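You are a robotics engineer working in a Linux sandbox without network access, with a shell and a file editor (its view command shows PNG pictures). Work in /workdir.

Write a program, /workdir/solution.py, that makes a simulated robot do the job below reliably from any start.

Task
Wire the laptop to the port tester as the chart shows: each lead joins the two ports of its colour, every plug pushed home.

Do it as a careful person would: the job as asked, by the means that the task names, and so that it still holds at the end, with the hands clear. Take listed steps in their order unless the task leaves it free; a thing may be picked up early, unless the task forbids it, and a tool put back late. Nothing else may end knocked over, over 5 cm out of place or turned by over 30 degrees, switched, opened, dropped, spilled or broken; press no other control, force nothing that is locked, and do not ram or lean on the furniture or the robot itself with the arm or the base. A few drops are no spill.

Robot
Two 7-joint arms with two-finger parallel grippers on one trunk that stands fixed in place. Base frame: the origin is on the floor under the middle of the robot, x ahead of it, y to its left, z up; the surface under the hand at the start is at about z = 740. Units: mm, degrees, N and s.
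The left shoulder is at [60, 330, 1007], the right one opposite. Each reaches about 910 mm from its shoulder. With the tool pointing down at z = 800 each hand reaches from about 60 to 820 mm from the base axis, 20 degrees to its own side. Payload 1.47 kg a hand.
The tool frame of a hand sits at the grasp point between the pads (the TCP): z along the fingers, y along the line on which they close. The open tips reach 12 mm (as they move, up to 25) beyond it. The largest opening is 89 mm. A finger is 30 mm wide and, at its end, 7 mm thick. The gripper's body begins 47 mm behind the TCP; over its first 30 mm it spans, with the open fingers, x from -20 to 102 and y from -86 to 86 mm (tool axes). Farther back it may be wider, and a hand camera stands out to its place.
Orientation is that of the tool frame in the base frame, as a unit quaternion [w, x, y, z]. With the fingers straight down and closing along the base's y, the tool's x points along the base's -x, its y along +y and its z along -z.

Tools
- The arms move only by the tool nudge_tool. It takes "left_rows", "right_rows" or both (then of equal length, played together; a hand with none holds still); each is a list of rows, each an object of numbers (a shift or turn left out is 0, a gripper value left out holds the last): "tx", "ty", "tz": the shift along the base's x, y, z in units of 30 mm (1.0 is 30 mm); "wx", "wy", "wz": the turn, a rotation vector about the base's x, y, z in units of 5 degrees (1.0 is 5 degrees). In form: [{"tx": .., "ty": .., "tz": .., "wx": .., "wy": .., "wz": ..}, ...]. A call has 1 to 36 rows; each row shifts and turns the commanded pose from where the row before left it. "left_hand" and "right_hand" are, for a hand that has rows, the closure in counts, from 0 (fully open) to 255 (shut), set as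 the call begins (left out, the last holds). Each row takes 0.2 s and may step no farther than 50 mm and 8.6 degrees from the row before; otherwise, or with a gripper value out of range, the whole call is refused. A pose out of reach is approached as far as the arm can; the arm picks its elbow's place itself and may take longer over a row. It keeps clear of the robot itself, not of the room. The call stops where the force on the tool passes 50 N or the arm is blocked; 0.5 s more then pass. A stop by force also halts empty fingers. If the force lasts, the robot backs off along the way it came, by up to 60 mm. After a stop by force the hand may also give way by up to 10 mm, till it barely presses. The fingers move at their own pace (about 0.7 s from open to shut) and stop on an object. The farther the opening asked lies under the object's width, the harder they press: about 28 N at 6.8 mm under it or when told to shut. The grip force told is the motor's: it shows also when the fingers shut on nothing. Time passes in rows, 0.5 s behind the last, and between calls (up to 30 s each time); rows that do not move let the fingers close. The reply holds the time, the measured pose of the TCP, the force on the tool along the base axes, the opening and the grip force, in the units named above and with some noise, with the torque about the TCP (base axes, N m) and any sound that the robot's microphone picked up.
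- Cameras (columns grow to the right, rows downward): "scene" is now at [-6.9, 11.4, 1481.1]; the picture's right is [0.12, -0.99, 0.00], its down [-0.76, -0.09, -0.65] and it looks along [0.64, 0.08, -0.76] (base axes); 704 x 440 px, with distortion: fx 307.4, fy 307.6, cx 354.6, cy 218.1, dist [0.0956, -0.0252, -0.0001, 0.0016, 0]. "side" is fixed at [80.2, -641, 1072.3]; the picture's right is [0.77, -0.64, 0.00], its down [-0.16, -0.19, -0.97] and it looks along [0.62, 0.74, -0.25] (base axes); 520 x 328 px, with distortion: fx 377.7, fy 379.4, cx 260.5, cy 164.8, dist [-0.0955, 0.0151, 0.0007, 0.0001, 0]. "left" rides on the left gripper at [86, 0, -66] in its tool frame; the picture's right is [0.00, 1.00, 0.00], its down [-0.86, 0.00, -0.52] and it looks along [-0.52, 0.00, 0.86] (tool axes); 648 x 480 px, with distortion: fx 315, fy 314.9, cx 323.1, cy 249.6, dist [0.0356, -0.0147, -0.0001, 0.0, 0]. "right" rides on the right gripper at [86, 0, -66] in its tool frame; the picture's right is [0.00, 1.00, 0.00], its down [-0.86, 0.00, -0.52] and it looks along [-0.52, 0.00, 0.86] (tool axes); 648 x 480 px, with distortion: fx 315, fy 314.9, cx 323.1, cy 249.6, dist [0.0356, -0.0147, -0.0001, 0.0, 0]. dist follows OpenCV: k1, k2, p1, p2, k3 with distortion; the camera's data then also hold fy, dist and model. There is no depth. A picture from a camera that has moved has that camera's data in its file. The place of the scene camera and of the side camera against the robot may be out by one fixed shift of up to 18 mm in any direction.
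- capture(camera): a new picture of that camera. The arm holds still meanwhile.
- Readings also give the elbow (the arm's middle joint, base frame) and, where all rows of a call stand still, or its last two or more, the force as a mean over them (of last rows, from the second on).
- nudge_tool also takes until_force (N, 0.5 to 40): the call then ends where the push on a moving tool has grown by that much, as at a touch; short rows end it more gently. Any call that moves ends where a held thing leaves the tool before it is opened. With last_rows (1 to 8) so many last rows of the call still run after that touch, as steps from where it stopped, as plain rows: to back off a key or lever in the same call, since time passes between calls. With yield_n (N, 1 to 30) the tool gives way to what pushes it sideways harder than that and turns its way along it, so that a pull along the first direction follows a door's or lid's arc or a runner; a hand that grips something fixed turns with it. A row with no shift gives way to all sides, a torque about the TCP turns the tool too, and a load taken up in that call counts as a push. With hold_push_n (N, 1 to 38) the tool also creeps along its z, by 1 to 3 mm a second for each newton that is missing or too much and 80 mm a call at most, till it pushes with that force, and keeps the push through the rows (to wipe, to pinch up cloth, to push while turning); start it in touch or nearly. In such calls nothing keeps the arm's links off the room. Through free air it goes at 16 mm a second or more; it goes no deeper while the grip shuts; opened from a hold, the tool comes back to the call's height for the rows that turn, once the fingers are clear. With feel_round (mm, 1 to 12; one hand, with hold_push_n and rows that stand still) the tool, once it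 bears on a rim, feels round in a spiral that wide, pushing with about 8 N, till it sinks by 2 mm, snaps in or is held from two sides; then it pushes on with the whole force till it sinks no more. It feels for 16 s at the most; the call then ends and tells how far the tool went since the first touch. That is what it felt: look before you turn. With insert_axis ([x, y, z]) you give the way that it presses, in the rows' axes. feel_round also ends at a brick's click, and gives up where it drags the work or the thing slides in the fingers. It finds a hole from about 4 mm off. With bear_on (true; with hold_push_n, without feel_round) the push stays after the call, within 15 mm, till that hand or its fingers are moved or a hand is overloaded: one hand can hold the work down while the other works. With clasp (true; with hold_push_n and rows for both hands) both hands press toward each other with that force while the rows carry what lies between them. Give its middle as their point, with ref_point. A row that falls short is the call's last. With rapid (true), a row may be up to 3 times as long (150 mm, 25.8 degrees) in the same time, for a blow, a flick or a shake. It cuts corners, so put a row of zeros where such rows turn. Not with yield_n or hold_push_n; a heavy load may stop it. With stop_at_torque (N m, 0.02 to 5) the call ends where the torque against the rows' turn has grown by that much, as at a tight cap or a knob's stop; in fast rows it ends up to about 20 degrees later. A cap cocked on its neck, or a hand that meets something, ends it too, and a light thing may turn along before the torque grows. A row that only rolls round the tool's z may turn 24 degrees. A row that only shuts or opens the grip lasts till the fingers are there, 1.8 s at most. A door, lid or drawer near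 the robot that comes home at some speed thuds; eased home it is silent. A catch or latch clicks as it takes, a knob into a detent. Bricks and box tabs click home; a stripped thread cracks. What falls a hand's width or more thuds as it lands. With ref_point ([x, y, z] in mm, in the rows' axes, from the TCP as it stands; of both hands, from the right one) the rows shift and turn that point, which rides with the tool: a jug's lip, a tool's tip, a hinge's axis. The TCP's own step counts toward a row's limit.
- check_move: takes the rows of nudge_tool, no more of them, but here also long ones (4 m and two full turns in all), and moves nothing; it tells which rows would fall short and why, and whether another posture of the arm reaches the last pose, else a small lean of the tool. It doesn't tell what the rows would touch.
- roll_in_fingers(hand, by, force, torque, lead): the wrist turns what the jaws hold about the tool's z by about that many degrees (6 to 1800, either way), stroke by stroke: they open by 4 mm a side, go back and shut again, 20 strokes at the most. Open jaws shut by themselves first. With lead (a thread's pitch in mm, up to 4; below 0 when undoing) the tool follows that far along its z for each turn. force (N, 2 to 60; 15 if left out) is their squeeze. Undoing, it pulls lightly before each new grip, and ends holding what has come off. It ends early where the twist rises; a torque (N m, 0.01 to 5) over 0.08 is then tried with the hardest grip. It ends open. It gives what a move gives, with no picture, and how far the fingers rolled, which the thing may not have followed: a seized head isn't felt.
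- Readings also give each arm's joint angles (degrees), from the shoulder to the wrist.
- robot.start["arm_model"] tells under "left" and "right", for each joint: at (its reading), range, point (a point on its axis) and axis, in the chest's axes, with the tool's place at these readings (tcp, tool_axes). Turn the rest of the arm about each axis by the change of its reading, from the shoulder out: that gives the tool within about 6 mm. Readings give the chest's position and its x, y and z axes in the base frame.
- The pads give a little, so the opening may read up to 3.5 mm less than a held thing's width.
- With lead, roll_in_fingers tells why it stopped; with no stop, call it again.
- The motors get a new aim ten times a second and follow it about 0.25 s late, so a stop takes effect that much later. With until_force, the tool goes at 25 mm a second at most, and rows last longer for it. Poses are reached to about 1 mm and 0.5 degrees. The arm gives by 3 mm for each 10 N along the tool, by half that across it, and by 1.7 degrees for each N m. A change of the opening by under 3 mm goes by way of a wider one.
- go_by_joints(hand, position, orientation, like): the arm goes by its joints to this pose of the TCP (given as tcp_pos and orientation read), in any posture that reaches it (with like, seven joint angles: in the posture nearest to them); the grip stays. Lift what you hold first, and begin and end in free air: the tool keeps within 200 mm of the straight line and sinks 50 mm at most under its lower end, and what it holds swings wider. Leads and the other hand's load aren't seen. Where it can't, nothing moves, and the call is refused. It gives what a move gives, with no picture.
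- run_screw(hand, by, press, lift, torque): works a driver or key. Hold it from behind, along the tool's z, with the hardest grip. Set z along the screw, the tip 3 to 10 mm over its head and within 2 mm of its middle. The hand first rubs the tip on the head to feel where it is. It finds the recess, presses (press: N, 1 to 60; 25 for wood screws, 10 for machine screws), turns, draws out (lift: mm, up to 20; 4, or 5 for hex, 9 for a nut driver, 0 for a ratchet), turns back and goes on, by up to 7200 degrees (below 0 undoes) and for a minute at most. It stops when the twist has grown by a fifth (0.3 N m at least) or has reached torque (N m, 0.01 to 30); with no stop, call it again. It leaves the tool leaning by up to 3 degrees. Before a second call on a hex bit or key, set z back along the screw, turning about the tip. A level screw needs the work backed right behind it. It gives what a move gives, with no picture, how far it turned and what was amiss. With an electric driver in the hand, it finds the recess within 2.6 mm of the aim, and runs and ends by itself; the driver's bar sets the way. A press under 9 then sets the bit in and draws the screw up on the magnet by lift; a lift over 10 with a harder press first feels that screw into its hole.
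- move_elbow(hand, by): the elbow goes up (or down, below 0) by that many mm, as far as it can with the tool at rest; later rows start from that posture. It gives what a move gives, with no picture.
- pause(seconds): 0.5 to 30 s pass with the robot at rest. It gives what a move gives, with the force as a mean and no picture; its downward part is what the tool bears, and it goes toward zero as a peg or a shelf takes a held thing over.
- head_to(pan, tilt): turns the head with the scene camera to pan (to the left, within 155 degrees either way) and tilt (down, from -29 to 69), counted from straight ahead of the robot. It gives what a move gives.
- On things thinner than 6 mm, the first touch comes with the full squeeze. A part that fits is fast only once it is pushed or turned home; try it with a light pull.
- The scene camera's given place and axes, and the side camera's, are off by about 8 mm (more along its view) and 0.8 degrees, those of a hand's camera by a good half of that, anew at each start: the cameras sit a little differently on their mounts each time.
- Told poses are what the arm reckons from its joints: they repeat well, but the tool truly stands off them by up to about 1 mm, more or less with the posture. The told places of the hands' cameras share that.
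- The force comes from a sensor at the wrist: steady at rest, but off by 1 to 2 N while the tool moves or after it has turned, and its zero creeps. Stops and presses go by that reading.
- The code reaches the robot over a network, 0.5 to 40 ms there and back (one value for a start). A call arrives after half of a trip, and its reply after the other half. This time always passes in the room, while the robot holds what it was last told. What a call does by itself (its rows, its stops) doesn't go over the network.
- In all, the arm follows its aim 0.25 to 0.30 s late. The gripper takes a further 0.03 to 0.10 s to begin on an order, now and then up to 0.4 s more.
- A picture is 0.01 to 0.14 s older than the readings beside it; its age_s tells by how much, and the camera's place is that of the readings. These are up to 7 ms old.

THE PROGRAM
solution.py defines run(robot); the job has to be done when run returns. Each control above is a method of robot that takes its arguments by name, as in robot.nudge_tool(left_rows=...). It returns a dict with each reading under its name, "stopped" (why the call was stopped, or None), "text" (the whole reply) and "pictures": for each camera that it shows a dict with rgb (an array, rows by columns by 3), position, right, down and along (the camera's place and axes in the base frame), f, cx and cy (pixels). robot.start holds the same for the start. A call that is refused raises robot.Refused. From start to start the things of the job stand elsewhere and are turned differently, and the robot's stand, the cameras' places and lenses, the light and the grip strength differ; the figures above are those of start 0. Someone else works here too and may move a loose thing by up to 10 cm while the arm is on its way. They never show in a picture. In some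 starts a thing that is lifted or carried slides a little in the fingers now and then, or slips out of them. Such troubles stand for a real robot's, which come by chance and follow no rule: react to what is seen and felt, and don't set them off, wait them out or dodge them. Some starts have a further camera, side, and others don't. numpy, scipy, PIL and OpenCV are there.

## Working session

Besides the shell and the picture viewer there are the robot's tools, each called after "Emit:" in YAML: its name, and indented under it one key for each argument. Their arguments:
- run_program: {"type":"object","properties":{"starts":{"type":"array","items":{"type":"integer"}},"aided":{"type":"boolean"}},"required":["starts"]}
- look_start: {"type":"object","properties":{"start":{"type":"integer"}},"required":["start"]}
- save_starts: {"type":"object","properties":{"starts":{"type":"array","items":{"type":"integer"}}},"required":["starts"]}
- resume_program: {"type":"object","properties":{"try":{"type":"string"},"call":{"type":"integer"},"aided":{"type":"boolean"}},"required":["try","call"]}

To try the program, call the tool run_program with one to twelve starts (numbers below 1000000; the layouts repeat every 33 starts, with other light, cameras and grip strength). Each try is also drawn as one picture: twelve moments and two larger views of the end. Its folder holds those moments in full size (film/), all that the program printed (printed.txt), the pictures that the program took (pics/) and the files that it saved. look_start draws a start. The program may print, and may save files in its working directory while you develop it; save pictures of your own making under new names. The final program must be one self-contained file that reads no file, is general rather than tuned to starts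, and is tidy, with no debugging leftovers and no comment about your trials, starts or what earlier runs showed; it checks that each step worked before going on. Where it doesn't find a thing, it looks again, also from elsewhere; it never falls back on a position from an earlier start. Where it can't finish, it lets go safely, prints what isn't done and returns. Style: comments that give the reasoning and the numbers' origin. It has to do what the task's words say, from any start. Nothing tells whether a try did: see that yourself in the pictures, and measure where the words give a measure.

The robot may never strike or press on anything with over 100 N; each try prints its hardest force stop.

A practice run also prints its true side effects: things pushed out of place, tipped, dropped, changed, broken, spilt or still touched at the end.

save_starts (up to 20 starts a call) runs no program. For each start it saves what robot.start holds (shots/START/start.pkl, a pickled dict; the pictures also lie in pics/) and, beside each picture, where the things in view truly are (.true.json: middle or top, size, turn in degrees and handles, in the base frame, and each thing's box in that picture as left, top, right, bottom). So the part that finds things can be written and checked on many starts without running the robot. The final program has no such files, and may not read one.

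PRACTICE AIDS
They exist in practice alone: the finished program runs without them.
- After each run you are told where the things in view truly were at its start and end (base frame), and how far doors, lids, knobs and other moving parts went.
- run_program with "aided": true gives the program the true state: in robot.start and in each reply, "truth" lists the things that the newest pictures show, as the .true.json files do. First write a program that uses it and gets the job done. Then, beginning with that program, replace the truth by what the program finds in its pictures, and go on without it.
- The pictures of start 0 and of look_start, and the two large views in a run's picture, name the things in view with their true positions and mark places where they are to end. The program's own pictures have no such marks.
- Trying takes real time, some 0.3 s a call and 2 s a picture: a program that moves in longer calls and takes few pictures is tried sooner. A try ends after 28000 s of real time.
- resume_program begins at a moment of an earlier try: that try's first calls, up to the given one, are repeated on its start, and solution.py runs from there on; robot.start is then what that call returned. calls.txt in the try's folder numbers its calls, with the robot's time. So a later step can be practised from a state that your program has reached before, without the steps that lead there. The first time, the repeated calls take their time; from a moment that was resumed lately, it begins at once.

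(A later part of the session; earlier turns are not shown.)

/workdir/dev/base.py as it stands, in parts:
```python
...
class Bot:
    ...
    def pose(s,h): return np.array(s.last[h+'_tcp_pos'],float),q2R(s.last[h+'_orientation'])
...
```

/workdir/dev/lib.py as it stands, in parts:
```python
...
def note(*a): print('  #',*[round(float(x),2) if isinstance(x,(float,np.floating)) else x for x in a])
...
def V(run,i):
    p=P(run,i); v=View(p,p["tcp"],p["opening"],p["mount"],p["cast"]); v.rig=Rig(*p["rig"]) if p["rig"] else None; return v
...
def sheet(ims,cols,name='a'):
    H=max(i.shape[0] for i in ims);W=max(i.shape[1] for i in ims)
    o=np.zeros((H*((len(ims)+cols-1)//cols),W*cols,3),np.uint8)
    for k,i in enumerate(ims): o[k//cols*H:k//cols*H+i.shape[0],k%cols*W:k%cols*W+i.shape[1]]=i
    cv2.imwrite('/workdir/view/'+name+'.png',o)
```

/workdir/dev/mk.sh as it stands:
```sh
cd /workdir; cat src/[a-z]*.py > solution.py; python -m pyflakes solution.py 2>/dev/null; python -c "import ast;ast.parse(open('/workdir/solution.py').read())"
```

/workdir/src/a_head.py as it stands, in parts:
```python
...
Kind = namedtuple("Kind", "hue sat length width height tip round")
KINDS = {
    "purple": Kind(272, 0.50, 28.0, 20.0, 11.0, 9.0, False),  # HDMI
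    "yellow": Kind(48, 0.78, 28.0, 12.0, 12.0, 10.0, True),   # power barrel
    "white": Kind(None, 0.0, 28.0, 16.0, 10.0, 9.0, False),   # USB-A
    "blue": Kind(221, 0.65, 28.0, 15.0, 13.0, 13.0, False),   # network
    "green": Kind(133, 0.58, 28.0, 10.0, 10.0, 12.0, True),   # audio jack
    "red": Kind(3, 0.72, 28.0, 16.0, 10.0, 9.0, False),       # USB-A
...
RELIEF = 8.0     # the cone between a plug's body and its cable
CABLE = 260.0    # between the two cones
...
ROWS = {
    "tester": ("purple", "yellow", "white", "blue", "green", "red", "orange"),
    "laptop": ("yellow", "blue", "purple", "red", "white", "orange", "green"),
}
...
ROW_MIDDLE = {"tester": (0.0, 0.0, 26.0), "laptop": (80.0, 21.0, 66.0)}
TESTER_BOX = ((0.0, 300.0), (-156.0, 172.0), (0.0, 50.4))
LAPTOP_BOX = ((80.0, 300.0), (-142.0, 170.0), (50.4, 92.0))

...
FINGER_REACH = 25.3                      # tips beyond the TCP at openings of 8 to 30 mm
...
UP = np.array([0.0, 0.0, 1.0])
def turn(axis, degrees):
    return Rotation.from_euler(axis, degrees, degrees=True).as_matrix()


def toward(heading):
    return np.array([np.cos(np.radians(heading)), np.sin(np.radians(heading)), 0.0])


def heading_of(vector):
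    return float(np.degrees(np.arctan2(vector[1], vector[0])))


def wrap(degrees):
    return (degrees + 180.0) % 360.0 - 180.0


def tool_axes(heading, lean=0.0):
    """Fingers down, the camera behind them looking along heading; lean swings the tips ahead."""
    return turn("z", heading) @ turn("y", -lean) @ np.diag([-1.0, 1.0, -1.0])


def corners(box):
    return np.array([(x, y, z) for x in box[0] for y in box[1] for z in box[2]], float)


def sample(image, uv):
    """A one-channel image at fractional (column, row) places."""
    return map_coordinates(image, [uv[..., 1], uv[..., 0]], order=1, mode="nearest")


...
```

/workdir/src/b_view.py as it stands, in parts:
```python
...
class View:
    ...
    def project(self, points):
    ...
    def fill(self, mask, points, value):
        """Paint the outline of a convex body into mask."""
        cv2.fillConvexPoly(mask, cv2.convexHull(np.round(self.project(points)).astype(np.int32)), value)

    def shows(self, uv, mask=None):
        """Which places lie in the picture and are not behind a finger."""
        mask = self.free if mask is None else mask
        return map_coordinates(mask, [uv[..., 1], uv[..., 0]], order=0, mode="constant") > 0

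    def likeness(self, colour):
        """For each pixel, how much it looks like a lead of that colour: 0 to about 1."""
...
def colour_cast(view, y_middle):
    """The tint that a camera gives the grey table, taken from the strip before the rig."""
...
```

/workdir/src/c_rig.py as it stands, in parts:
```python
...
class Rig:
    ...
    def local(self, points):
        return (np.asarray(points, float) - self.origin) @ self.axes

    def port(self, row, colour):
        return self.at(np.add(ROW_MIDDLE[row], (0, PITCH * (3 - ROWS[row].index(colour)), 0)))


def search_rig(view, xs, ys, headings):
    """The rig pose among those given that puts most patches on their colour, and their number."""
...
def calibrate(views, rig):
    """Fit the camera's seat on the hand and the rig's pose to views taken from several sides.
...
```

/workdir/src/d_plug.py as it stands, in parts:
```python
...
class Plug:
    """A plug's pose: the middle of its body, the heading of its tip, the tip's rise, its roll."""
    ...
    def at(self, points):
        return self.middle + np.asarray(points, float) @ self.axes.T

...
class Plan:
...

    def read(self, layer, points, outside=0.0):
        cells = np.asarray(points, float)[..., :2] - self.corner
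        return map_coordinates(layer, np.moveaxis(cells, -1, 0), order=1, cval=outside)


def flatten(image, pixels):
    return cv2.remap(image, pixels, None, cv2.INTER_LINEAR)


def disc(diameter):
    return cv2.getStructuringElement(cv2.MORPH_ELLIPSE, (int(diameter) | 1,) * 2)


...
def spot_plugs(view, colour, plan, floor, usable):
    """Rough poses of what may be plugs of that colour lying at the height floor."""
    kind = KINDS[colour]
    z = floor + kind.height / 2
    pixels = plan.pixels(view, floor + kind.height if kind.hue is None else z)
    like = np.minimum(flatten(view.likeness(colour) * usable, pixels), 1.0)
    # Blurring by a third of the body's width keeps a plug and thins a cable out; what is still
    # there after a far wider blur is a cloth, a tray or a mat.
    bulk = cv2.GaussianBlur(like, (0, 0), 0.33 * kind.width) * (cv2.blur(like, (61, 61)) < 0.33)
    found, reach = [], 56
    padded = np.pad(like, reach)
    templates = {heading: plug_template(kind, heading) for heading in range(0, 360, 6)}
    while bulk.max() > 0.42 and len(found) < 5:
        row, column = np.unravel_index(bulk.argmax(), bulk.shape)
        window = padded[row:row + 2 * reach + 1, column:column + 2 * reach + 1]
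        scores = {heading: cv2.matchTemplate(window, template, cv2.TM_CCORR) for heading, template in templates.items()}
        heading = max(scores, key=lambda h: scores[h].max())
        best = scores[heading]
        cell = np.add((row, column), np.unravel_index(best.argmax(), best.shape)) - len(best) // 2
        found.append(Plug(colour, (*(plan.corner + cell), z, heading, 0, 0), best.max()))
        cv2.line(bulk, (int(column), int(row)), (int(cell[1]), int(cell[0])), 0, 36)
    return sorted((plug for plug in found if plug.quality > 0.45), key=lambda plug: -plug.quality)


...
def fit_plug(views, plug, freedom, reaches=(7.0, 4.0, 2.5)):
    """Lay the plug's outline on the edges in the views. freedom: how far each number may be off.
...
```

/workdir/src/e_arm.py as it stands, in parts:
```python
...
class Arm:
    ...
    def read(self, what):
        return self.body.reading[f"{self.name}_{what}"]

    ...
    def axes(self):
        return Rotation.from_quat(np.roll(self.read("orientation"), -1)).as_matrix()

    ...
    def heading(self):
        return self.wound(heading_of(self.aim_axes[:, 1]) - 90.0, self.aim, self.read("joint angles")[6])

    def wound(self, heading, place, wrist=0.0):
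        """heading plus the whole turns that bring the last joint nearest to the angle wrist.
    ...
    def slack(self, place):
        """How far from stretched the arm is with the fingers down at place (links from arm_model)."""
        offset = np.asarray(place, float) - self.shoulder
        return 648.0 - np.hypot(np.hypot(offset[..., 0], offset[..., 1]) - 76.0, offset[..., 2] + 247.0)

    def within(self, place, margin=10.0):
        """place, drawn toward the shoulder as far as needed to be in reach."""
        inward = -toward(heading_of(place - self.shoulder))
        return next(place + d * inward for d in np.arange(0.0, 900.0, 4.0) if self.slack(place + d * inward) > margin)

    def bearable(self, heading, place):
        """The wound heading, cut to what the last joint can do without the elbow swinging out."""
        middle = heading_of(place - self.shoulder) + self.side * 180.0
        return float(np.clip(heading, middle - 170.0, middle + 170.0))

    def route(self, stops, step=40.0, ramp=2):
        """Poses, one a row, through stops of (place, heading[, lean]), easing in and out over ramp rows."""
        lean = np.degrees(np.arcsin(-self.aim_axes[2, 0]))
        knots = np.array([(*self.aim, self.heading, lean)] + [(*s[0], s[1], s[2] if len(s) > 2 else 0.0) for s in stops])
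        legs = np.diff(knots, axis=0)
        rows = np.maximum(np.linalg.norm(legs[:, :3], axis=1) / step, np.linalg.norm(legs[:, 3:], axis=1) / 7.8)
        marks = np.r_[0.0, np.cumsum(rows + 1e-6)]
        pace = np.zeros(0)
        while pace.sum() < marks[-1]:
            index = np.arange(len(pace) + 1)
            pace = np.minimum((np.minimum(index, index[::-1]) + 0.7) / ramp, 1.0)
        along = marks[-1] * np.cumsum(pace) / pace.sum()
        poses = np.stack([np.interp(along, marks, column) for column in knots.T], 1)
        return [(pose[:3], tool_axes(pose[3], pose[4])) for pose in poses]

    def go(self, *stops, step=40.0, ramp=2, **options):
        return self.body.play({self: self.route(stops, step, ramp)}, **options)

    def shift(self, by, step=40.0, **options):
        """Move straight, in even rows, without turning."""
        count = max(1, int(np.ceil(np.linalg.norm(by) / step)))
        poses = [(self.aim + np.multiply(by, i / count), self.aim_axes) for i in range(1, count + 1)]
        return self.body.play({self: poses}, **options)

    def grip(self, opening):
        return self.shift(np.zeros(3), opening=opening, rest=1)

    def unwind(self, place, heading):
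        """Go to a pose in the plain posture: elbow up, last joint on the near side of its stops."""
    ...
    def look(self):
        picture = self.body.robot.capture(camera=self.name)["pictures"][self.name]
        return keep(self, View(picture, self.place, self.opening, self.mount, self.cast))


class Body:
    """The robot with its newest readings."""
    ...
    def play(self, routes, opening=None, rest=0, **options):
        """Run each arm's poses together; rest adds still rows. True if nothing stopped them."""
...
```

View /workdir/view/a.png

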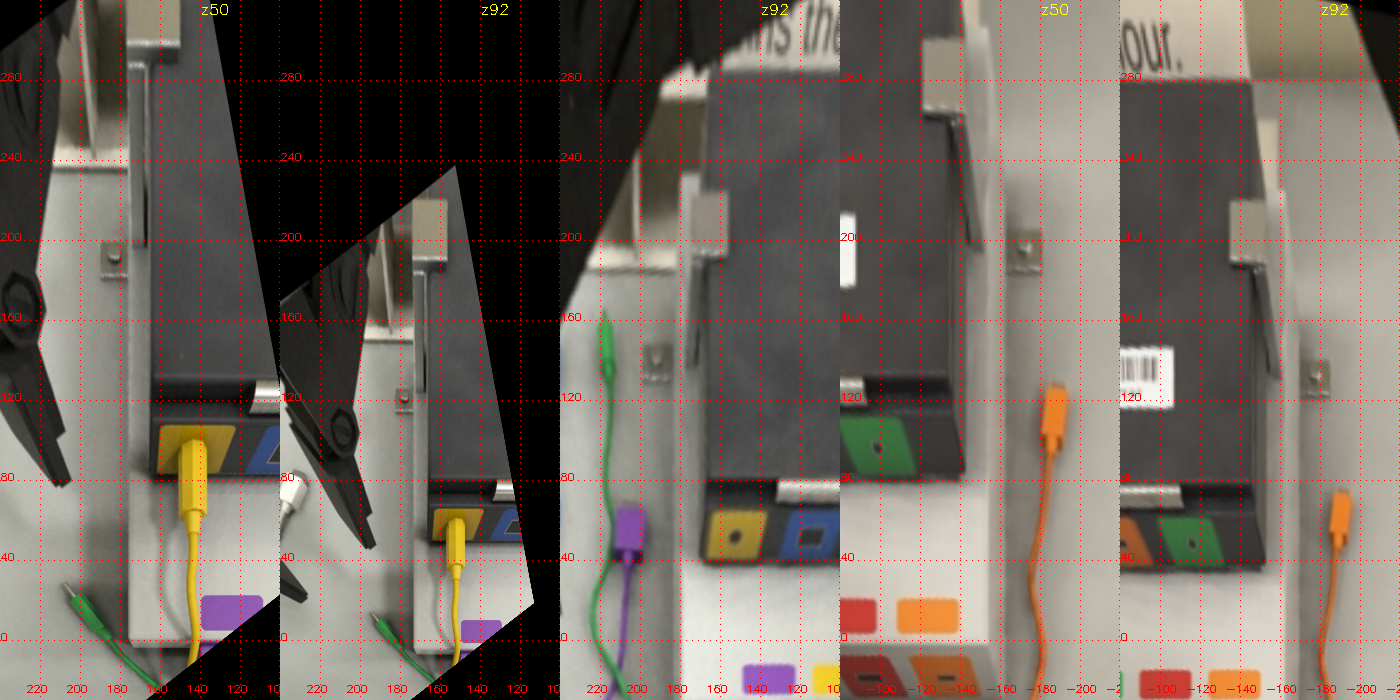

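```bash
cd /workdir && cat > dev/sub.py <<'E'
def sub(f,a,b):
    f='/workdir/src/'+[x for x in __import__('os').listdir('/workdir/src') if x.startswith(f)][0]
    s=open(f).read(); assert a in s,(f,a); open(f,'w').write(s.replace(a,b,1))
E
python - <<'E'
exec(open('/workdir/dev/sub.py').read())
sub('a','(-156.0, 172.0)','(-155.0, 176.0)')
sub('a','((80.0, 300.0), (-142.0, 170.0), (50.4, 92.0))','((80.0, 300.0), (-144.0, 166.0), (50.4, 92.0))\nSTRIP = 215.0    # from the table\'s front edge to the tester')
sub('e','''        middle = heading_of(place - self.shoulder) + self.side * 180.0
        return float(np.clip(heading, middle - 170.0, middle + 170.0))
''','''        middle = heading_of(place - self.shoulder) + self.side * 180.0
        return np.clip(heading, middle - limit, middle + limit)

    def wrist_limit(self, place):
        """Near the last joint's stop the robot swings the elbow out. That is harmless while the upper
        arm leans ahead; where it stands upright, the swing runs on into the shoulder's stop."""
        upright = np.interp(place[2] - self.shoulder[2], (-237, -171, -107, -17, 93), (350, 402, 445, 480, 492))
        return np.interp(np.linalg.norm((place - self.shoulder)[:2]) - upright, (10, 60), (150, 200))
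''')
sub('e','def bearable(self, heading, place):','def bearable(self, heading, place, limit=150.0):')
sub('e','''        return [(pose[:3], tool_axes(pose[3], pose[4])) for pose in poses]''','''        return [(pose[:3], tool_axes(pose[3], pose[4])) for pose in poses]''')
sub('e','''        knots = np.array([(*self.aim, self.heading, lean)] + [(*s[0], s[1], s[2] if len(s) > 2 else 0.0) for s in stops])''','''        knots = np.array([(*self.aim, self.heading, lean)]
                         + [(*s[0], self.bearable(s[1], s[0], self.wrist_limit(s[0])), s[2] if len(s) > 2 else 0.0) for s in stops])''')
sub('a','''    return np.array([np.cos(np.radians(heading)), np.sin(np.radians(heading)), 0.0])''','''    angle = np.radians(heading)
    return np.stack([np.cos(angle), np.sin(angle), 0.0 * angle], -1)''')
sub('a','''float(np.degrees(np.arctan2(vector[1], vector[0])))''','''np.degrees(np.arctan2(vector[..., 1], vector[..., 0]))''')
sub('d','len(found) < 5','len(found) < 8')
E
cat > src/f_table.py <<'E'
# ----------------------------------------------------------------------------------------------
# What lies on the table
# ----------------------------------------------------------------------------------------------

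# Where the fingers can take a lead: on a plug's body or, with plug None, on its cable.
Hold = namedtuple("Hold", "colour place heading plug cost")


def seated(rig, row, colour):
    """A plug as it sits when it is home: its shoulder against the port's face."""
    middle = rig.port(row, colour) - rig.axes[:, 0] * KINDS[colour].length / 2
    return Plug(colour, (*middle, rig.heading, 0, 0))


def anchor_of(rig, home, colour):
    """Where the cable leaves the plug that is home; None for a lead that is still loose."""
    for row in ROWS:
        if (row, colour) in home:
            return seated(rig, row, colour).along(-KINDS[colour].length / 2 - RELIEF)
    return None


def solid_boxes(rig, home):
    """The rig and the plugs in its ports, in the rig's frame."""
    ports = [rig.local(rig.port(row, colour)) for row, colour in home]
    return [TESTER_BOX, LAPTOP_BOX] + [((x - 33, x), (y - 13, y + 13), (z - 9, z + 9)) for x, y, z in ports]


def hand_fits(rig, home, place, heading, opening):
    """Whether the hand stays 3 mm clear of the rig with its fingertips down at place."""
    # Along the heading, half the width and the height over the tips of: tips, fingers, linkage, body, camera.
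    parts = (((-15, 15), opening / 2 + 7, 0), ((-15, 15), opening / 2 + 15, 18), ((-20, 20), opening / 2 + 36, 42),
             ((-38, 38), 70, 72), ((-102, -38), 16, 72))
    points = np.array([(x, y, z - 3) for (back, front), half, z in parts
                       for x in np.linspace(back - 3, front + 3, 7) for y in np.linspace(-half - 3, half + 3, 9)])
    x, y, z = rig.local(place + points @ turn("z", heading).T).T
    return not any(((xs[0] < x) & (x < xs[1]) & (ys[0] < y) & (y < ys[1]) & (z < zs[1])).any()
                   for xs, ys, zs in solid_boxes(rig, home))


def share(mask, size):
    """For each cell, how much of the square of that size round it is set."""
    return cv2.blur(np.float32(mask), (size, size))


class Table(Plan):
    """A map of a part of the table, filled in view by view."""

    def __init__(self, rig, home, x_range, y_range):
        super().__init__(np.round(x_range), np.round(y_range))
        self.rig, self.home, self.z = rig, home, rig.origin[2]
        self.places = np.stack([self.x, self.y, np.full(self.x.shape, self.z)], -1)
        self.inward = rig.local(self.places)[..., 0] + STRIP
        self.grey = np.zeros(self.x.shape, bool)
        self.colours = {colour: np.zeros(self.x.shape, bool) for colour in KINDS}
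        self.range = np.full(self.x.shape, np.inf)
        self.plugs = []

    def add(self, view, colours):
        """Each cell is taken from the nearest camera that shows it; plugs are sought in every view."""
        usable = view.free.copy()
        for box in solid_boxes(self.rig, self.home):
            view.fill(usable, self.rig.at(corners(box)), 0)
        pixels = self.pixels(view, self.z + 3)
        distance = np.linalg.norm(self.places - view.place, axis=2)
        nearer = (flatten(usable, pixels) > 0) & (distance < self.range) & (self.inward > 0)
        self.range[nearer] = distance[nearer]
        _, sat, value = (flatten(channel, pixels) for channel in view.hsv)
        plain = nearer & (sat < 0.17)
        if plain.any():
            self.grey[nearer] = (plain & (value > 0.45 * np.median(value[plain])))[nearer]
        for colour in KINDS:
            self.colours[colour][nearer] = flatten(view.likeness(colour), pixels)[nearer] > 0.45
        for colour in colours:
            for rough in spot_plugs(view, colour, self, self.z, usable):
                plug = fit_plug([view], rough, (5, 5, 0, 10, 0, 0))
                plug.quality = (plug.quality + min(rough.quality, 1.0)) / 2
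                same = [p for p in self.plugs if p.colour == colour and np.linalg.norm(p.middle - plug.middle) < 25]
                if plug.quality > 0.65 and self.read(self.inward, plug.middle) > 4 and all(p.quality < plug.quality for p in same):
                    plug.crowding = self._crowding(view, plug, usable.copy())
                    self.plugs = [p for p in self.plugs if p not in same] + [plug]

    @staticmethod
    def _crowding(view, plug, usable):
        """The share of the fingers' landing places, left and right of a plug, that leads take up."""
        kind = plug.kind
        view.fill(usable, plug.at(corners([(-size / 2 - 2, size / 2 + 2) for size in kind[2:5]])), 0)
        spots = [(x, side * (kind.width / 2 + y), 3 - kind.height / 2)
                 for x in range(-21, 14) for y in range(2, 13) for side in (-1, 1)]
        uv = view.project(plug.at(spots))
        taken = np.any([sample(view.likeness(colour), uv) > 0.5 for colour in KINDS], 0)
        return float(np.mean(taken & view.shows(uv, usable)))

    def lead(self, colour):
        """The cells of a lead: its colour on the grey table, without wide things such as cloth or tray."""
        cells = np.uint8(self.colours[colour] & (self.inward > 4))
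        wide = cv2.dilate(np.uint8(share(cells, 41) > 0.62), disc(75))
        return cells & ~wide & (share(self.grey, 41) > 0.3)

    def room(self, colour):
        """For each cell, how far the nearest thing is that is neither bare table nor that lead."""
        others = np.any([share(cells, 3) > 0.6 for other, cells in self.colours.items() if other != colour], 0)
        bare = cv2.morphologyEx(np.uint8(self.grey), cv2.MORPH_CLOSE, disc(5))
        free = (bare | cv2.dilate(self.lead(colour), disc(27))) & ~others
        return cv2.distanceTransform(free | (self.inward < 6), cv2.DIST_L2, 5)

    def covers(self, upper, lower):
        """How many cells of one lead lie in short gaps of another, as where it crosses over it."""
        cells = self.lead(lower)
        bridged = np.zeros_like(cells)
        for heading in range(0, 180, 10):
            end = np.round(17 * toward(heading)[:2]).astype(int)
            line = cv2.line(np.zeros((35, 35), np.uint8), tuple(map(int, 17 - end)), tuple(map(int, 17 + end)), 1)
            bridged |= cv2.morphologyEx(cells, cv2.MORPH_CLOSE, line)
        return int(np.sum(bridged & ~cells & self.lead(upper)))

    def plug_holds(self, colour):
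        return [Hold(colour, np.r_[plug.along(-GRIP_BACK)[:2], self.z], plug.heading, plug,
                     400 * max(plug.crowding - 0.02, 0) + 300 * max(0.85 - plug.quality, 0))
                for plug in self.plugs if plug.colour == colour]

    def cable_holds(self, colour):
        """Straight, free stretches of the cable, heading for its nearer free end; cheapest near that end."""
        cells = self.lead(colour)
        points = self.places[cells > 0]
        room, holds = self.room(colour), []
        root = self.root(colour)
        for point in points[::12]:
            near = points[np.linalg.norm(points - point, axis=1) < 16]
            if len(near) > 40:
                spreads, directions = np.linalg.eigh(np.cov(near.T))
                place, along = near.mean(0), directions[:, 2]
                # A 4 mm cable through that circle has a variance of 85 along it and under 2 across.
                if spreads[2] > 50 and spreads[1] < 5 and self.read(room, place) > 12:
                    cost = (0.1 * (250 - np.linalg.norm(place - root)) + max(25 - self.read(room, place), 0))
                    holds.append(Hold(colour, place, heading_of(along * np.sign(along @ (place - root))), None, 25 + cost))
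        return sorted(holds, key=lambda hold: hold.cost)

    def root(self, colour):
        """The place from which a lead's free end comes: its anchor, or the middle of a loose lead."""
        anchor = anchor_of(self.rig, self.home, colour)
        points = self.places[self.lead(colour) > 0]
        return points.mean(0) if anchor is None and len(points) else anchor


E
python - <<'E'
exec(open('/workdir/dev/sub.py').read())
sub('d','''        return map_coordinates(layer, np.moveaxis(cells, -1, 0), order=1, cval=outside)''','''        return map_coordinates(layer, cells.reshape(-1, 2).T, order=1).reshape(cells.shape[:-1])[()]''')
sub('d','def read(self, layer, points, outside=0.0):','def read(self, layer, points):')
sub('d','plug.quality > 0.45), key','plug.quality > 0.55), key')
E
cat > src/g_job.py <<'E'
# ----------------------------------------------------------------------------------------------
# The job
# ----------------------------------------------------------------------------------------------

GRIP_BACK = 4.0
HANG = 312.0
HANG_BACK = 50.0
OVER_LOOPS = 135.0


class Setback(Exception):
    """A step didn't work out; the table has to be looked at again."""


class Job:
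    def __init__(self, robot):
        self.body = Body(robot)
        self.arms = self.body.arms
        self.home = set()
        self.setbacks = dict.fromkeys(KINDS, 0)
        self.crossings = set()
        self.rig = self.table = None

    def other(self, arm):
        return self.arms[arm is self.arms[0]]

    def park(self, arm):
        arm.go((np.array([400.0, arm.side * 560.0, 1020.0]), arm.side * 160.0), step=48)

    def get_ready(self):
        for arm in self.arms:
            arm.unwind(np.array([470.0, arm.side * 230.0, 1000.0]), arm.side * 15.0)
        for arm in self.arms:
            arm.cast = colour_cast(arm.look(), 0.0)
            arm.rig, score = search_rig(arm.look(), np.arange(500, 760, 4.0), np.arange(-350, 350, 4.0), np.arange(-12, 12.1, 3))
            note("rig", arm.cast, arm.rig.origin, score)
        for arm in self.arms:
            self.park(self.other(arm))
            y = arm.side * np.clip(arm.side * arm.rig.origin[1] + 20, -80, 150) - arm.rig.origin[1]
            poses = ((-35, 70, 5), (10, 125, 5), (-50, 170, 15), (-30, 150, 70), (-20, 150, 125), (-20, 150, 180))
            views = []
            for x, z, heading in poses if abs(arm.heading) < 90 else poses[::-1]:
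                arm.go((arm.rig.at((x, y, z)), arm.side * heading), opening=22, rest=2)
                views.append(arm.look())
            arm.go((arm.rig.at((-110, y, z)), arm.heading), (arm.rig.at((-110, y, FINGER_REACH + 8)), arm.side * max(abs(arm.heading), 30)))
            arm.shift(-16 * UP, step=1, until_force=3)
            arm.rig.origin[2] = arm.place[2] - FINGER_REACH
            arm.shift(150 * UP)
            arm.mount, arm.rig, share = calibrate(views, arm.rig)
            note("share", share)
        self.rig = Rig(*np.mean([(*arm.rig.origin, arm.rig.heading) for arm in self.arms], 0))

    def next_row(self, colour):
        return next((row for row in ROWS if (row, colour) not in self.home), None)

    def survey(self, wide):
        x, y, _ = self.rig.origin
        self.table = Table(self.rig, self.home, (x - STRIP - 20, x + (330 if wide else 120)), (y - 520, y + 600))
        for x, y, heading in ((50, 256, 90), (-30, 230, 180))[not wide:]:
            routes = {}
            for arm in self.arms:
                place = arm.within(self.rig.at((x, arm.side * y, 260)))
                if abs(arm.read("joint angles")[2]) > 45:
                    arm.unwind(arm.within(np.r_[arm.aim[:2], place[2]], 30), arm.bearable(arm.heading, arm.aim, 140))
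                routes[arm] = arm.route([(place, arm.side * heading)])
            self.body.play(routes, opening=0, rest=1)
            for arm in self.arms:
                self.table.add(arm.look(), [c for c in KINDS if self.next_row(c)])
        note("survey", *["%s(%.0f,%.0f,h%.0f q%.2f c%.2f)" % (p.colour, *p.middle[:2], p.heading, p.quality, p.crowding) for p in self.table.plugs])
        if wide:
            loose = [c for c in KINDS if anchor_of(self.rig, self.home, c) is None]
            cover = {(a, b): self.table.covers(a, b) for a in loose for b in loose if a != b}
            self.crossings = {(a, b) for a, b in cover if cover[a, b] > cover[b, a] + 5}
            note("cover", {k: v for k, v in cover.items() if v})

    def serves(self, arm, row, colour):
        return arm.slack(seated(self.rig, row, colour).middle + 20 * UP) > 0

    def fits(self, arm, hold):
        opening = (hold.plug.kind.width if hold.plug else 6) + 8
        heading = arm.wound(hold.heading, hold.place)
        return (arm.slack(hold.place + FINGER_REACH * UP) > 8 and abs(arm.bearable(heading, hold.place, 160) - heading) < 1
                and hand_fits(self.rig, self.home, hold.place, hold.heading, opening))

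    def choose(self):
        options = []
        for colour in filter(self.next_row, KINDS):
            row = self.next_row(colour)
            cost = 3.0 * self.setbacks[colour]
            if row == "tester":
                cost += 1 + ROWS[row].index(colour)
                cost += 15 * any((upper, colour) in self.crossings and self.next_row(upper) == row for upper in KINDS)
            else:
                low, high = sorted(self.rig.port(r, colour)[1] for r in ROWS)
                if any(low - 30 < self.rig.port("tester", c)[1] < high + 30 for c in KINDS if self.next_row(c) == "tester"):
                    cost += 100
            for arm in self.arms:
                hold = next((h for h in sorted(self.table.plug_holds(colour), key=lambda h: h.cost) if self.fits(arm, h)), None)
                if hold is None or hold.cost > 25:
                    hold = next((h for h in sorted(self.table.plug_holds(colour) + self.table.cable_holds(colour), key=lambda h: h.cost) if self.fits(arm, h)), None)
                if hold:
                    ease = min(arm.slack(hold.place), arm.slack(self.rig.port(row, colour)) + 60)
                    options.append((cost + hold.cost + 0.6 * (not self.serves(arm, row, colour)) - 0.001 * ease, arm, hold))
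        note("options", *["%s/%s/%s %.1f" % (h.colour, a.name[0], "p" if h.plug else "c", c) for c, a, h in options])
        return min(options, key=lambda option: option[0], default=(None, None, None))[1:]

    def close_look(self, arm, hold):
        for _ in range(3):
            place = arm.within(hold.place + 55 * toward(hold.heading) + OVER_LOOPS * UP)
            arm.go((place, arm.bearable(arm.wound(hold.heading, hold.place), place)), opening=25, rest=1)
            near = Table(arm.rig, self.home, *[(c - 130, c + 130) for c in hold.place[:2]])
            near.add(arm.look(), [hold.colour] if hold.plug else [])
            holds = near.plug_holds(hold.colour) if hold.plug else near.cable_holds(hold.colour)
            holds.sort(key=lambda h: h.cost + 0.2 * np.linalg.norm(h.place - hold.place))
            if not hold.plug:
                holds = [h._replace(heading=hold.heading + (h.heading - hold.heading + 90) % 180 - 90) for h in holds]
            former, hold = hold, next((h for h in holds if self.fits(arm, h)), None)
            if hold is None:
                raise Setback("it is no longer where it was seen")
            note("close", hold.place, hold.heading, hold.cost, *((hold.plug.quality, hold.plug.crowding) if hold.plug else ()))
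            if np.linalg.norm(hold.place - former.place) < 20 and abs(wrap(hold.heading - former.heading)) < 20:
                break
        return hold

    def grasp(self, arm, hold):
        kind, table = KINDS[hold.colour], arm.rig.origin[2]
        width = kind.width if hold.plug else 4.0
        heading = arm.wound(hold.heading, hold.place)
        arm.go((arm.within(hold.place + (OVER_LOOPS - 10) * UP, 2), heading), (hold.place + (FINGER_REACH + 9) * UP, heading), opening=max(width, 6) + 8, step=30)
        arm.shift(-12 * UP, step=1.5, until_force=3)
        touched = arm.place[2] - FINGER_REACH - table
        arm.shift((arm.place[2] + 0.7 - arm.aim[2]) * UP)
        arm.shift(np.zeros(3), opening=0, rest=2)
        if hold.plug and arm.opening > width + 1.5:
            arm.grip(width + 8)
            arm.shift(4 * UP)
            arm.shift(np.zeros(3), opening=0, rest=2)
        arm.width = arm.opening
        note("grasp", hold.colour, "touched", touched, "w", arm.opening)
        if not 0.55 * width < arm.opening < width + 2:
            raise Setback("the fingers don't hold what they should")
        clean = hold.plug and hold.plug.quality > 0.8 and abs(arm.opening - width) < 1.2 and touched < 4.8
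        if hold.plug:
            middle = np.r_[hold.plug.middle[:2], table + (touched if abs(touched) < 1.2 else 0.0) + kind.height / 2]
            arm.offset = (middle - arm.place) @ arm.axes * (1, 0, 1)
            note("offset", arm.offset)
            arm.look()
        return clean

    def carry(self, arm, *stops, **options):
        done = arm.go(*stops, **options)
        if abs(arm.opening - arm.width) > 1.5:
            raise Setback("lost on the way")
        if not done:
            raise Setback("stopped on the way")

    def set_down(self, arm, hold, root):
        colour, table = hold.colour, self.table
        anchor = anchor_of(self.rig, self.home, colour)
        if anchor is None:
            reach, tail = np.linalg.norm((arm.aim - root)[:2]), 30.0 if hold.plug else 80.0
        else:
            reach = 255.0 if hold.plug else np.linalg.norm(hold.place - anchor)
            tail = 30.0 if hold.plug else np.clip(290 - reach, 60, 150)
        places = table.places[::8, ::8].reshape(-1, 1, 3)
        bends = np.arange(-75.0, 76.0, 15.0)
        headings = arm.heading + wrap(heading_of(places - root) + bends - arm.heading)
        ends = places + (tail - 20) * toward(headings)
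        room = table.room(colour)
        spare = reach - 8 - 0.25 * abs(bends) - np.linalg.norm(places - root, axis=2)
        cost = (3 * np.maximum(30 - table.read(room, places), 0) + 3 * np.maximum(45 - table.read(room, ends), 0)
                + np.maximum(70 - np.minimum(table.read(table.inward, places), table.read(table.inward, ends)), 0) ** 1.3
                + 0.1 * abs(np.linalg.norm((places - arm.aim)[..., :2], axis=2) - 60) + 0.1 * abs(bends)
                + 0.05 * abs(headings - arm.heading) + 2 * np.maximum(self.rig.local(ends)[..., 0] + 50, 0))
        cost += 0.3 * np.maximum(spare, 0) + (0 if anchor is None else 1000 * (spare < 0))
        cost += 1000 * (arm.slack(places + FINGER_REACH * UP) < 15) + 1000 * (arm.bearable(headings, places) != headings)
        takers = [a for a in self.arms if self.serves(a, self.next_row(colour), colour)]
        cost += 3 * np.maximum(40 - np.max([a.slack(ends + FINGER_REACH * UP) for a in takers], 0), 0)
        for index in np.argsort(cost, axis=None)[:300]:
            i, j = np.unravel_index(index, cost.shape)
            if hand_fits(self.rig, self.home, places[i, 0], headings[i, j], arm.width + 10):
                break
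        goal, heading = places[i, 0] + (FINGER_REACH + 2) * UP, headings[i, j]
        note("set down", goal, heading, cost[i, j], "reach", reach, "tail", tail)
        stops = []
        for part, turned in ((0.1, 0.0), (0.5, 0.35), (0.9, 0.75)):
            place = np.r_[(arm.aim + part * (goal - arm.aim))[:2], table.z + OVER_LOOPS]
            if anchor is not None:
                taut = np.linalg.norm(place - 22 * UP - anchor) / (reach - 12)
                place = anchor + 22 * UP + (place - 22 * UP - anchor) / max(taut, 1.0)
            stops.append((arm.within(place), arm.heading + turned * (heading - arm.heading)))
        self.carry(arm, *stops, (goal + 8 * UP, heading), step=20)
        arm.shift(-8 * UP, step=2, until_force=3)
        arm.grip(arm.width + 10)
        arm.go((arm.within(goal + OVER_LOOPS * UP), heading))

    def lay_spot(self, arm, colour):
        table = self.table
        anchor = np.r_[anchor_of(self.rig, {("tester", colour)}, colour)[:2], table.z]
        runs, spans = np.meshgrid(np.arange(-89.0, 90.0, 2.0), np.arange(150.0, 276.0, 12.5))
        tips = anchor - spans[..., None] * toward(runs)
        headings = arm.bearable(runs, tips + 80 * toward(runs), 145)
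        room = table.room(colour)
        free = np.min([table.read(room, tips + back * toward(runs)) for back in (0, 20, 40, 60)], 0)
        cost = 2 * np.maximum(45 - free, 0) + 0.4 * (275 - spans) + 0.05 * abs(headings - runs)
        cost += 0.02 * np.maximum(110 - table.read(table.inward, tips), 0) ** 1.8
        for plug in table.plugs:
            if plug.colour != colour:
                gaps = [np.linalg.norm(tips + part * (anchor - 70 * self.rig.axes[:, 0] - tips) - plug.middle, axis=2)
                        for part in np.linspace(0.2, 1, 15)]
                cost += np.maximum(50 - np.min(gaps, 0), 0)
        cost += 3 * np.maximum(-arm.slack(tips + HANG_BACK * toward(headings) + HANG * UP), 0)
        takers = [a for a in self.arms if self.serves(a, "laptop", colour)]
        cost += 40 * (np.max([a.slack(tips + 25 * toward(runs) + 25 * UP) for a in takers], 0) < 25)
        best = np.unravel_index(cost.argmin(), cost.shape)
        note("lay", cost[best], tips[best], headings[best], runs[best], spans[best], free[best])
        return tips[best], headings[best], runs[best]

    def lay_out(self, arm, colour):
        tip, last, run = self.lay_spot(arm, colour)
        first = arm.heading
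        y = self.rig.local(arm.aim - 60 * toward(first))[1]
        top = arm.within(self.rig.at((-115, np.sign(y) * max(abs(y), 215) if abs(y) > 120 else y, HANG + 65)), 15)
        self.carry(arm, (arm.aim + 60 * UP, first), (top, arm.bearable(first, top)), step=25, ramp=4)

        def hand(along, height):
            return arm.within(tip + along * toward(run) + HANG_BACK * toward(last) + height * UP, 3)

        self.carry(arm, (hand(-20, HANG + 45), last), ramp=5.4)
        end = arm.rig.port("tester", colour) - 55 * arm.rig.axes[:, 0] + 75 * UP
        self.carry(arm, (hand(-20, HANG + 10), last), (hand(90, HANG - 27), last), (hand(170, HANG - 97), 0.7 * last), (end, 0.0), step=22)
        return tip

    def insert(self, arm, row, colour):
        kind, rig = KINDS[colour], arm.rig
        ahead = rig.axes[:, 0]
        goal = seated(rig, row, colour).middle - tool_axes(rig.heading) @ arm.offset
        before = goal - 32 * ahead
        anchor = anchor_of(rig, self.home, colour)
        if anchor is not None:
            out = (arm.aim - anchor)[:2]
            lifted = np.r_[anchor[:2] + out * min(1.0, 195 / np.linalg.norm(out)), rig.origin[2] + OVER_LOOPS]
            via = rig.at((-70, rig.local((anchor + goal) / 2)[1], OVER_LOOPS + 10))
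            above = np.r_[before[:2], rig.origin[2] + OVER_LOOPS - 5]
            self.carry(arm, (arm.aim + 20 * UP, arm.heading), (arm.within(lifted), arm.heading), (via, 0.4 * arm.heading),
                       (above, rig.heading), (before, rig.heading), rest=2)
        else:
            self.carry(arm, (before, rig.heading), rest=2)
        arm.look()
        self.carry(arm, (goal - (kind.tip + 3) * ahead, rig.heading))
        arm.shift((kind.tip + 9) * ahead, step=1.5, until_force=6)
        told = self.body.told
        short = (goal - arm.place) @ ahead
        note("contact", row, colour, "short", short, "tip", kind.tip, "off", arm.place - goal)
        if short > kind.tip - 2.5:
            arm.shift(np.zeros(3), rest=2, hold_push_n=20, feel_round=3, insert_axis=list(map(float, ahead)))
        else:
            arm.shift((short + 14) * ahead, step=1.5, until_force=16)
        told += self.body.told
        short = (goal - arm.place) @ ahead
        note("pushed", row, colour, "short", short, "snap" in told, "off", arm.place - goal)
        arm.shift(arm.place - arm.aim - 0.5 * ahead)
        if "snap" not in told and short > 1.5:
            arm.look()
            arm.shift(-25 * ahead)
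            return False
        arm.grip(kind.width + 7)
        self.home.add((row, colour))
        arm.go((arm.within(np.r_[arm.aim[:2], rig.origin[2] + OVER_LOOPS + 15], 3), arm.heading))
        return True

    def attempt(self, arm, hold):
        colour, row = hold.colour, self.next_row(hold.colour)
        note("JOB", arm.name, colour, row, "plug" if hold.plug else "CABLE")
        self.park(self.other(arm))
        root = self.table.root(colour)
        hold = self.close_look(arm, hold)
        if self.grasp(arm, hold) and self.serves(arm, row, colour):
            if anchor_of(self.rig, self.home, colour) is None:
                root = self.lay_out(arm, colour)
            if self.insert(arm, row, colour):
                return True
        self.set_down(arm, hold, root)
        return False

    def work(self):
        wide = True
        for _ in range(24):
            if len(self.home) == 14:
                break
            self.survey(wide)
            arm, hold = self.choose()
            if hold is None:
                if wide:
                    break
                wide = True
                continue
            wide = False
            try:
                self.setbacks[hold.colour] += not self.attempt(arm, hold)
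            except Setback as setback:
                note("SETBACK", setback)
                self.setbacks[hold.colour] += 1
                arm.look()
                arm.grip(arm.opening + 10)
                arm.go((arm.within(np.r_[arm.aim[:2], max(arm.aim[2], 900)]), arm.heading))
        self.survey(False)


def run(robot):
    job = Job(robot)
    job.get_ready()
    job.work()
    print(len(job.home), "home")
E
python - <<'E'
exec(open('/workdir/dev/sub.py').read())
sub('a','Kind(133, 0.58, 28.0, 10.0, 10.0, 12.0','Kind(133, 0.58, 28.0, 10.5, 10.5, 12.0')
E
cat > dev/t4.py <<'E'
exec(open('/workdir/dev/lib.py').read())
import time
def show(t,name='a',holds=()):
    im=np.zeros(t.x.shape+(3,),np.uint8); im[t.grey]=90
    for c,k in KINDS.items():
        col=(255,255,255) if k.hue is None else cv2.cvtColor(np.uint8([[[k.hue/2,255,255]]]),cv2.COLOR_HSV2BGR)[0,0]
        im[t.colours[c]]=np.array(col)//3; im[t.lead(c)>0]=col
    for h in holds:
        a=(h.place[:2]-t.corner)[::-1]; b=a+20*toward(h.heading)[1::-1]; cv2.arrowedLine(im,tuple(a.astype(int)),tuple(b.astype(int)),(255,255,0),1)
    return im[::-1,::-1]
if __name__=='__main__':
  ims=[]
  for run,ids,home in(('008_start6',(17,18),[]),('008_start9',(17,18),[]),('008_start9',(53,54),['purple','white','blue','green','red'])):
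    vs=[V(run,i) for i in ids]; rig=vs[0].rig; x,y,_=rig.origin; t0=time.time()
    t=Table(rig,{('tester',c) for c in home},(x-235,x+120),(y-520,y+600))
    for v in vs: t.add(v,KINDS)
    print(time.time()-t0,["%s(%.0f,%.0f,h%.0f q%.2f c%.2f)" % (p.colour, *p.middle[:2], p.heading, p.quality, p.crowding) for p in t.plugs]); t0=time.time()
    print({(a,b):n for a in KINDS for b in KINDS if a!=b and (n:=t.covers(a,b))},time.time()-t0); t0=time.time()
    H=sum([t.cable_holds(c)[:1] for c in KINDS],[]); print(time.time()-t0,[(h.colour,round(h.cost)) for h in H])
    ims.append(show(t,holds=H))
  sheet(ims,1)
E
python dev/t4.py
```

```text
2.4947612285614014 ['purple(458,218,h176 q0.95 c0.00)', 'white(502,412,h157 q1.00 c0.00)', 'blue(574,257,h180 q0.90 c0.00)', 'green(585,187,h185 q0.98 c0.00)', 'yellow(525,-325,h184 q0.96 c0.00)', 'red(455,-396,h183 q0.95 c0.00)', 'orange(478,-157,h173 q0.95 c0.00)']
{('green', 'purple'): 24} 3.045686721801758
0.9926297664642334 [('purple', 39), ('yellow', 44), ('white', 38), ('blue', 48), ('green', 47), ('red', 38), ('orange', 42)]
2.91317081451416 ['purple(495,193,h196 q0.93 c0.00)', 'white(456,255,h198 q1.00 c0.00)', 'blue(561,425,h172 q0.91 c0.00)', 'green(577,190,h201 q1.00 c0.09)', 'yellow(500,-287,h179 q0.98 c0.00)', 'red(468,-344,h182 q0.98 c0.00)', 'orange(586,-312,h175 q0.98 c0.06)']
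{('white', 'purple'): 2, ('red', 'orange'): 19, ('orange', 'red'): 64} 3.1572835445404053
0.99735426902771 [('purple', 42), ('yellow', 49), ('white', -2), ('blue', 39), ('green', 46), ('red', 45)]
3.938310384750366 ['yellow(551,65,h26 q0.99 c0.00)', 'yellow(525,57,h199 q0.67 c0.15)', 'blue(477,-205,h297 q1.00 c0.00)', 'red(510,-329,h284 q0.99 c0.11)', 'orange(438,-357,h194 q1.00 c0.00)']
{('yellow', 'white'): 1, ('yellow', 'green'): 15, ('blue', 'green'): 11, ('green', 'purple'): 7, ('green', 'yellow'): 22, ('green', 'white'): 25, ('red', 'orange'): 101, ('orange', 'red'): 1} 3.36824369430542
0.8449428081512451 [('purple', 39), ('yellow', 48), ('white', 12), ('blue', 30), ('green', 39), ('red', 28), ('orange', 40)]
```

View /workdir/view/a.png

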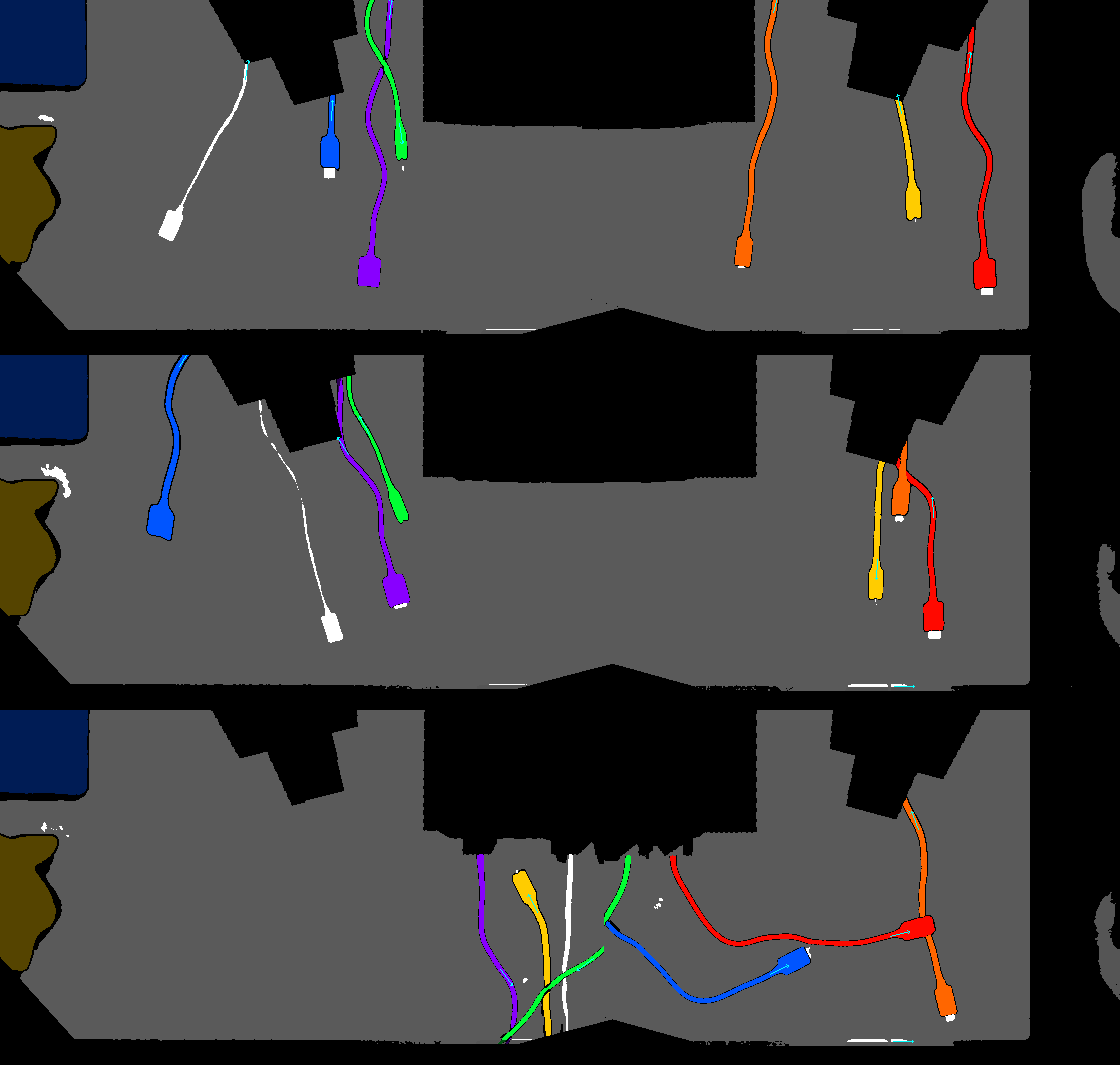

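```bash
cd /workdir && python - <<'E'
exec(open('/workdir/dev/sub.py').read())
sub('f','''        cells = np.uint8(self.colours[colour] & (self.inward > 4))
        wide = cv2.dilate(np.uint8(share(cells, 41) > 0.62), disc(75))
        return cells & ~wide & (share(self.grey, 41) > 0.3)
''','''        cells = self.colours[colour] & (self.inward > 9)  # the table's edge glints white
        cells &= (share(share(cells, 41) > 0.62, 71) < 1e-4) & (share(self.grey, 41) > 0.3)
        # Specks such as metal tips are left out.
        _, labels, stats, _ = cv2.connectedComponentsWithStats(cv2.dilate(np.uint8(cells), disc(11)))
        return np.uint8(cells & (np.hypot(stats[:, 2], stats[:, 3]) > 55)[labels])
''')
s=open('/workdir/src/f_table.py').read()
a=s.index('    def covers('); b=s.index('    def plug_holds')
s=s[:a]+'''    def crossings(self):
        """The pairs (upper, lower) of leads that cross: the upper one fills a short gap in the lower."""
        leads = {colour: self.lead(colour) for colour in KINDS}
        cover = {}
        for lower, cells in leads.items():
            bridged = np.zeros_like(cells)
            for heading in range(0, 180, 10):
                end = np.round(17 * toward(heading)[:2]).astype(int)
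                line = cv2.line(np.zeros((35, 35), np.uint8), (17 - end).tolist(), (17 + end).tolist(), 1)
                bridged |= cv2.morphologyEx(cells, cv2.MORPH_CLOSE, line)
            cover.update({(upper, lower): int(np.sum(bridged & ~cells & leads[upper])) for upper in KINDS})
        note("cover", {k: v for k, v in cover.items() if v})
        return {(upper, lower) for upper, lower in cover if cover[upper, lower] > cover[lower, upper] + 5}

'''+s[b:]
open('/workdir/src/f_table.py','w').write(s)
sub('f','''        root = self.root(colour)
''','''        root = self.root(colour)
        span = CABLE / 2 if anchor_of(self.rig, self.home, colour) is None else CABLE
''')
sub('f','(0.1 * (250 - np.linalg.norm(place - root)) + max(25 - self.read(room, place), 0))','0.1 * abs(span - 30 - np.linalg.norm(place - root)) + max(22 - self.read(room, place), 0)')
sub('g','''            loose = [c for c in KINDS if anchor_of(self.rig, self.home, c) is None]
            cover = {(a, b): self.table.covers(a, b) for a in loose for b in loose if a != b}
            self.crossings = {(a, b) for a, b in cover if cover[a, b] > cover[b, a] + 5}
            note("cover", {k: v for k, v in cover.items() if v})
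''','''            self.crossings = self.table.crossings()
''')
sub('f','''others = np.any([share(cells, 3) > 0.6 for other, cells in self.colours.items() if other != colour], 0)''','''others = np.any([self.lead(other) for other in KINDS if other != colour], 0)''')
E
sed -i 's/print({(a,b):n for.*t.covers(a,b))},/print(t.crossings(),/' dev/t4.py; python dev/t4.py; sh dev/mk.sh
```

```text
2.8480453491210938 ['purple(458,218,h176 q0.95 c0.00)', 'white(502,412,h157 q1.00 c0.00)', 'blue(574,257,h180 q0.90 c0.00)', 'green(585,187,h185 q0.98 c0.00)', 'yellow(525,-325,h184 q0.96 c0.00)', 'red(455,-396,h183 q0.95 c0.00)', 'orange(478,-157,h173 q0.95 c0.00)']
  # cover {('green', 'purple'): 24}
{('green', 'purple')} 0.13573169708251953
0.49524903297424316 [('purple', 27), ('yellow', 29), ('white', 25), ('blue', 32), ('green', 32), ('red', 25), ('orange', 28)]
3.055821180343628 ['purple(495,193,h196 q0.93 c0.00)', 'white(456,255,h198 q1.00 c0.00)', 'blue(561,425,h172 q0.91 c0.00)', 'green(577,190,h201 q1.00 c0.09)', 'yellow(500,-287,h179 q0.98 c0.00)', 'red(468,-344,h182 q0.98 c0.00)', 'orange(586,-312,h175 q0.98 c0.06)']
  # cover {('orange', 'red'): 64, ('red', 'orange'): 19}
{('orange', 'red')} 0.15740180015563965
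0.5907149314880371 [('purple', 27), ('yellow', 32), ('white', 25), ('blue', 25), ('green', 31), ('red', 29)]
3.876441717147827 ['yellow(551,65,h26 q0.99 c0.00)', 'yellow(525,57,h199 q0.67 c0.15)', 'blue(477,-205,h297 q1.00 c0.00)', 'red(510,-329,h284 q0.99 c0.11)', 'orange(438,-357,h194 q1.00 c0.00)']
  # cover {('green', 'yellow'): 22, ('green', 'white'): 24, ('yellow', 'green'): 15, ('blue', 'green'): 11, ('orange', 'red'): 1, ('red', 'orange'): 101}
{('red', 'orange'), ('green', 'yellow'), ('green', 'white'), ('blue', 'green')} 0.13448548316955566
0.53216552734375 [('purple', 34), ('yellow', 31), ('white', 39), ('blue', 28), ('green', 37), ('red', 26), ('orange', 25)]
```

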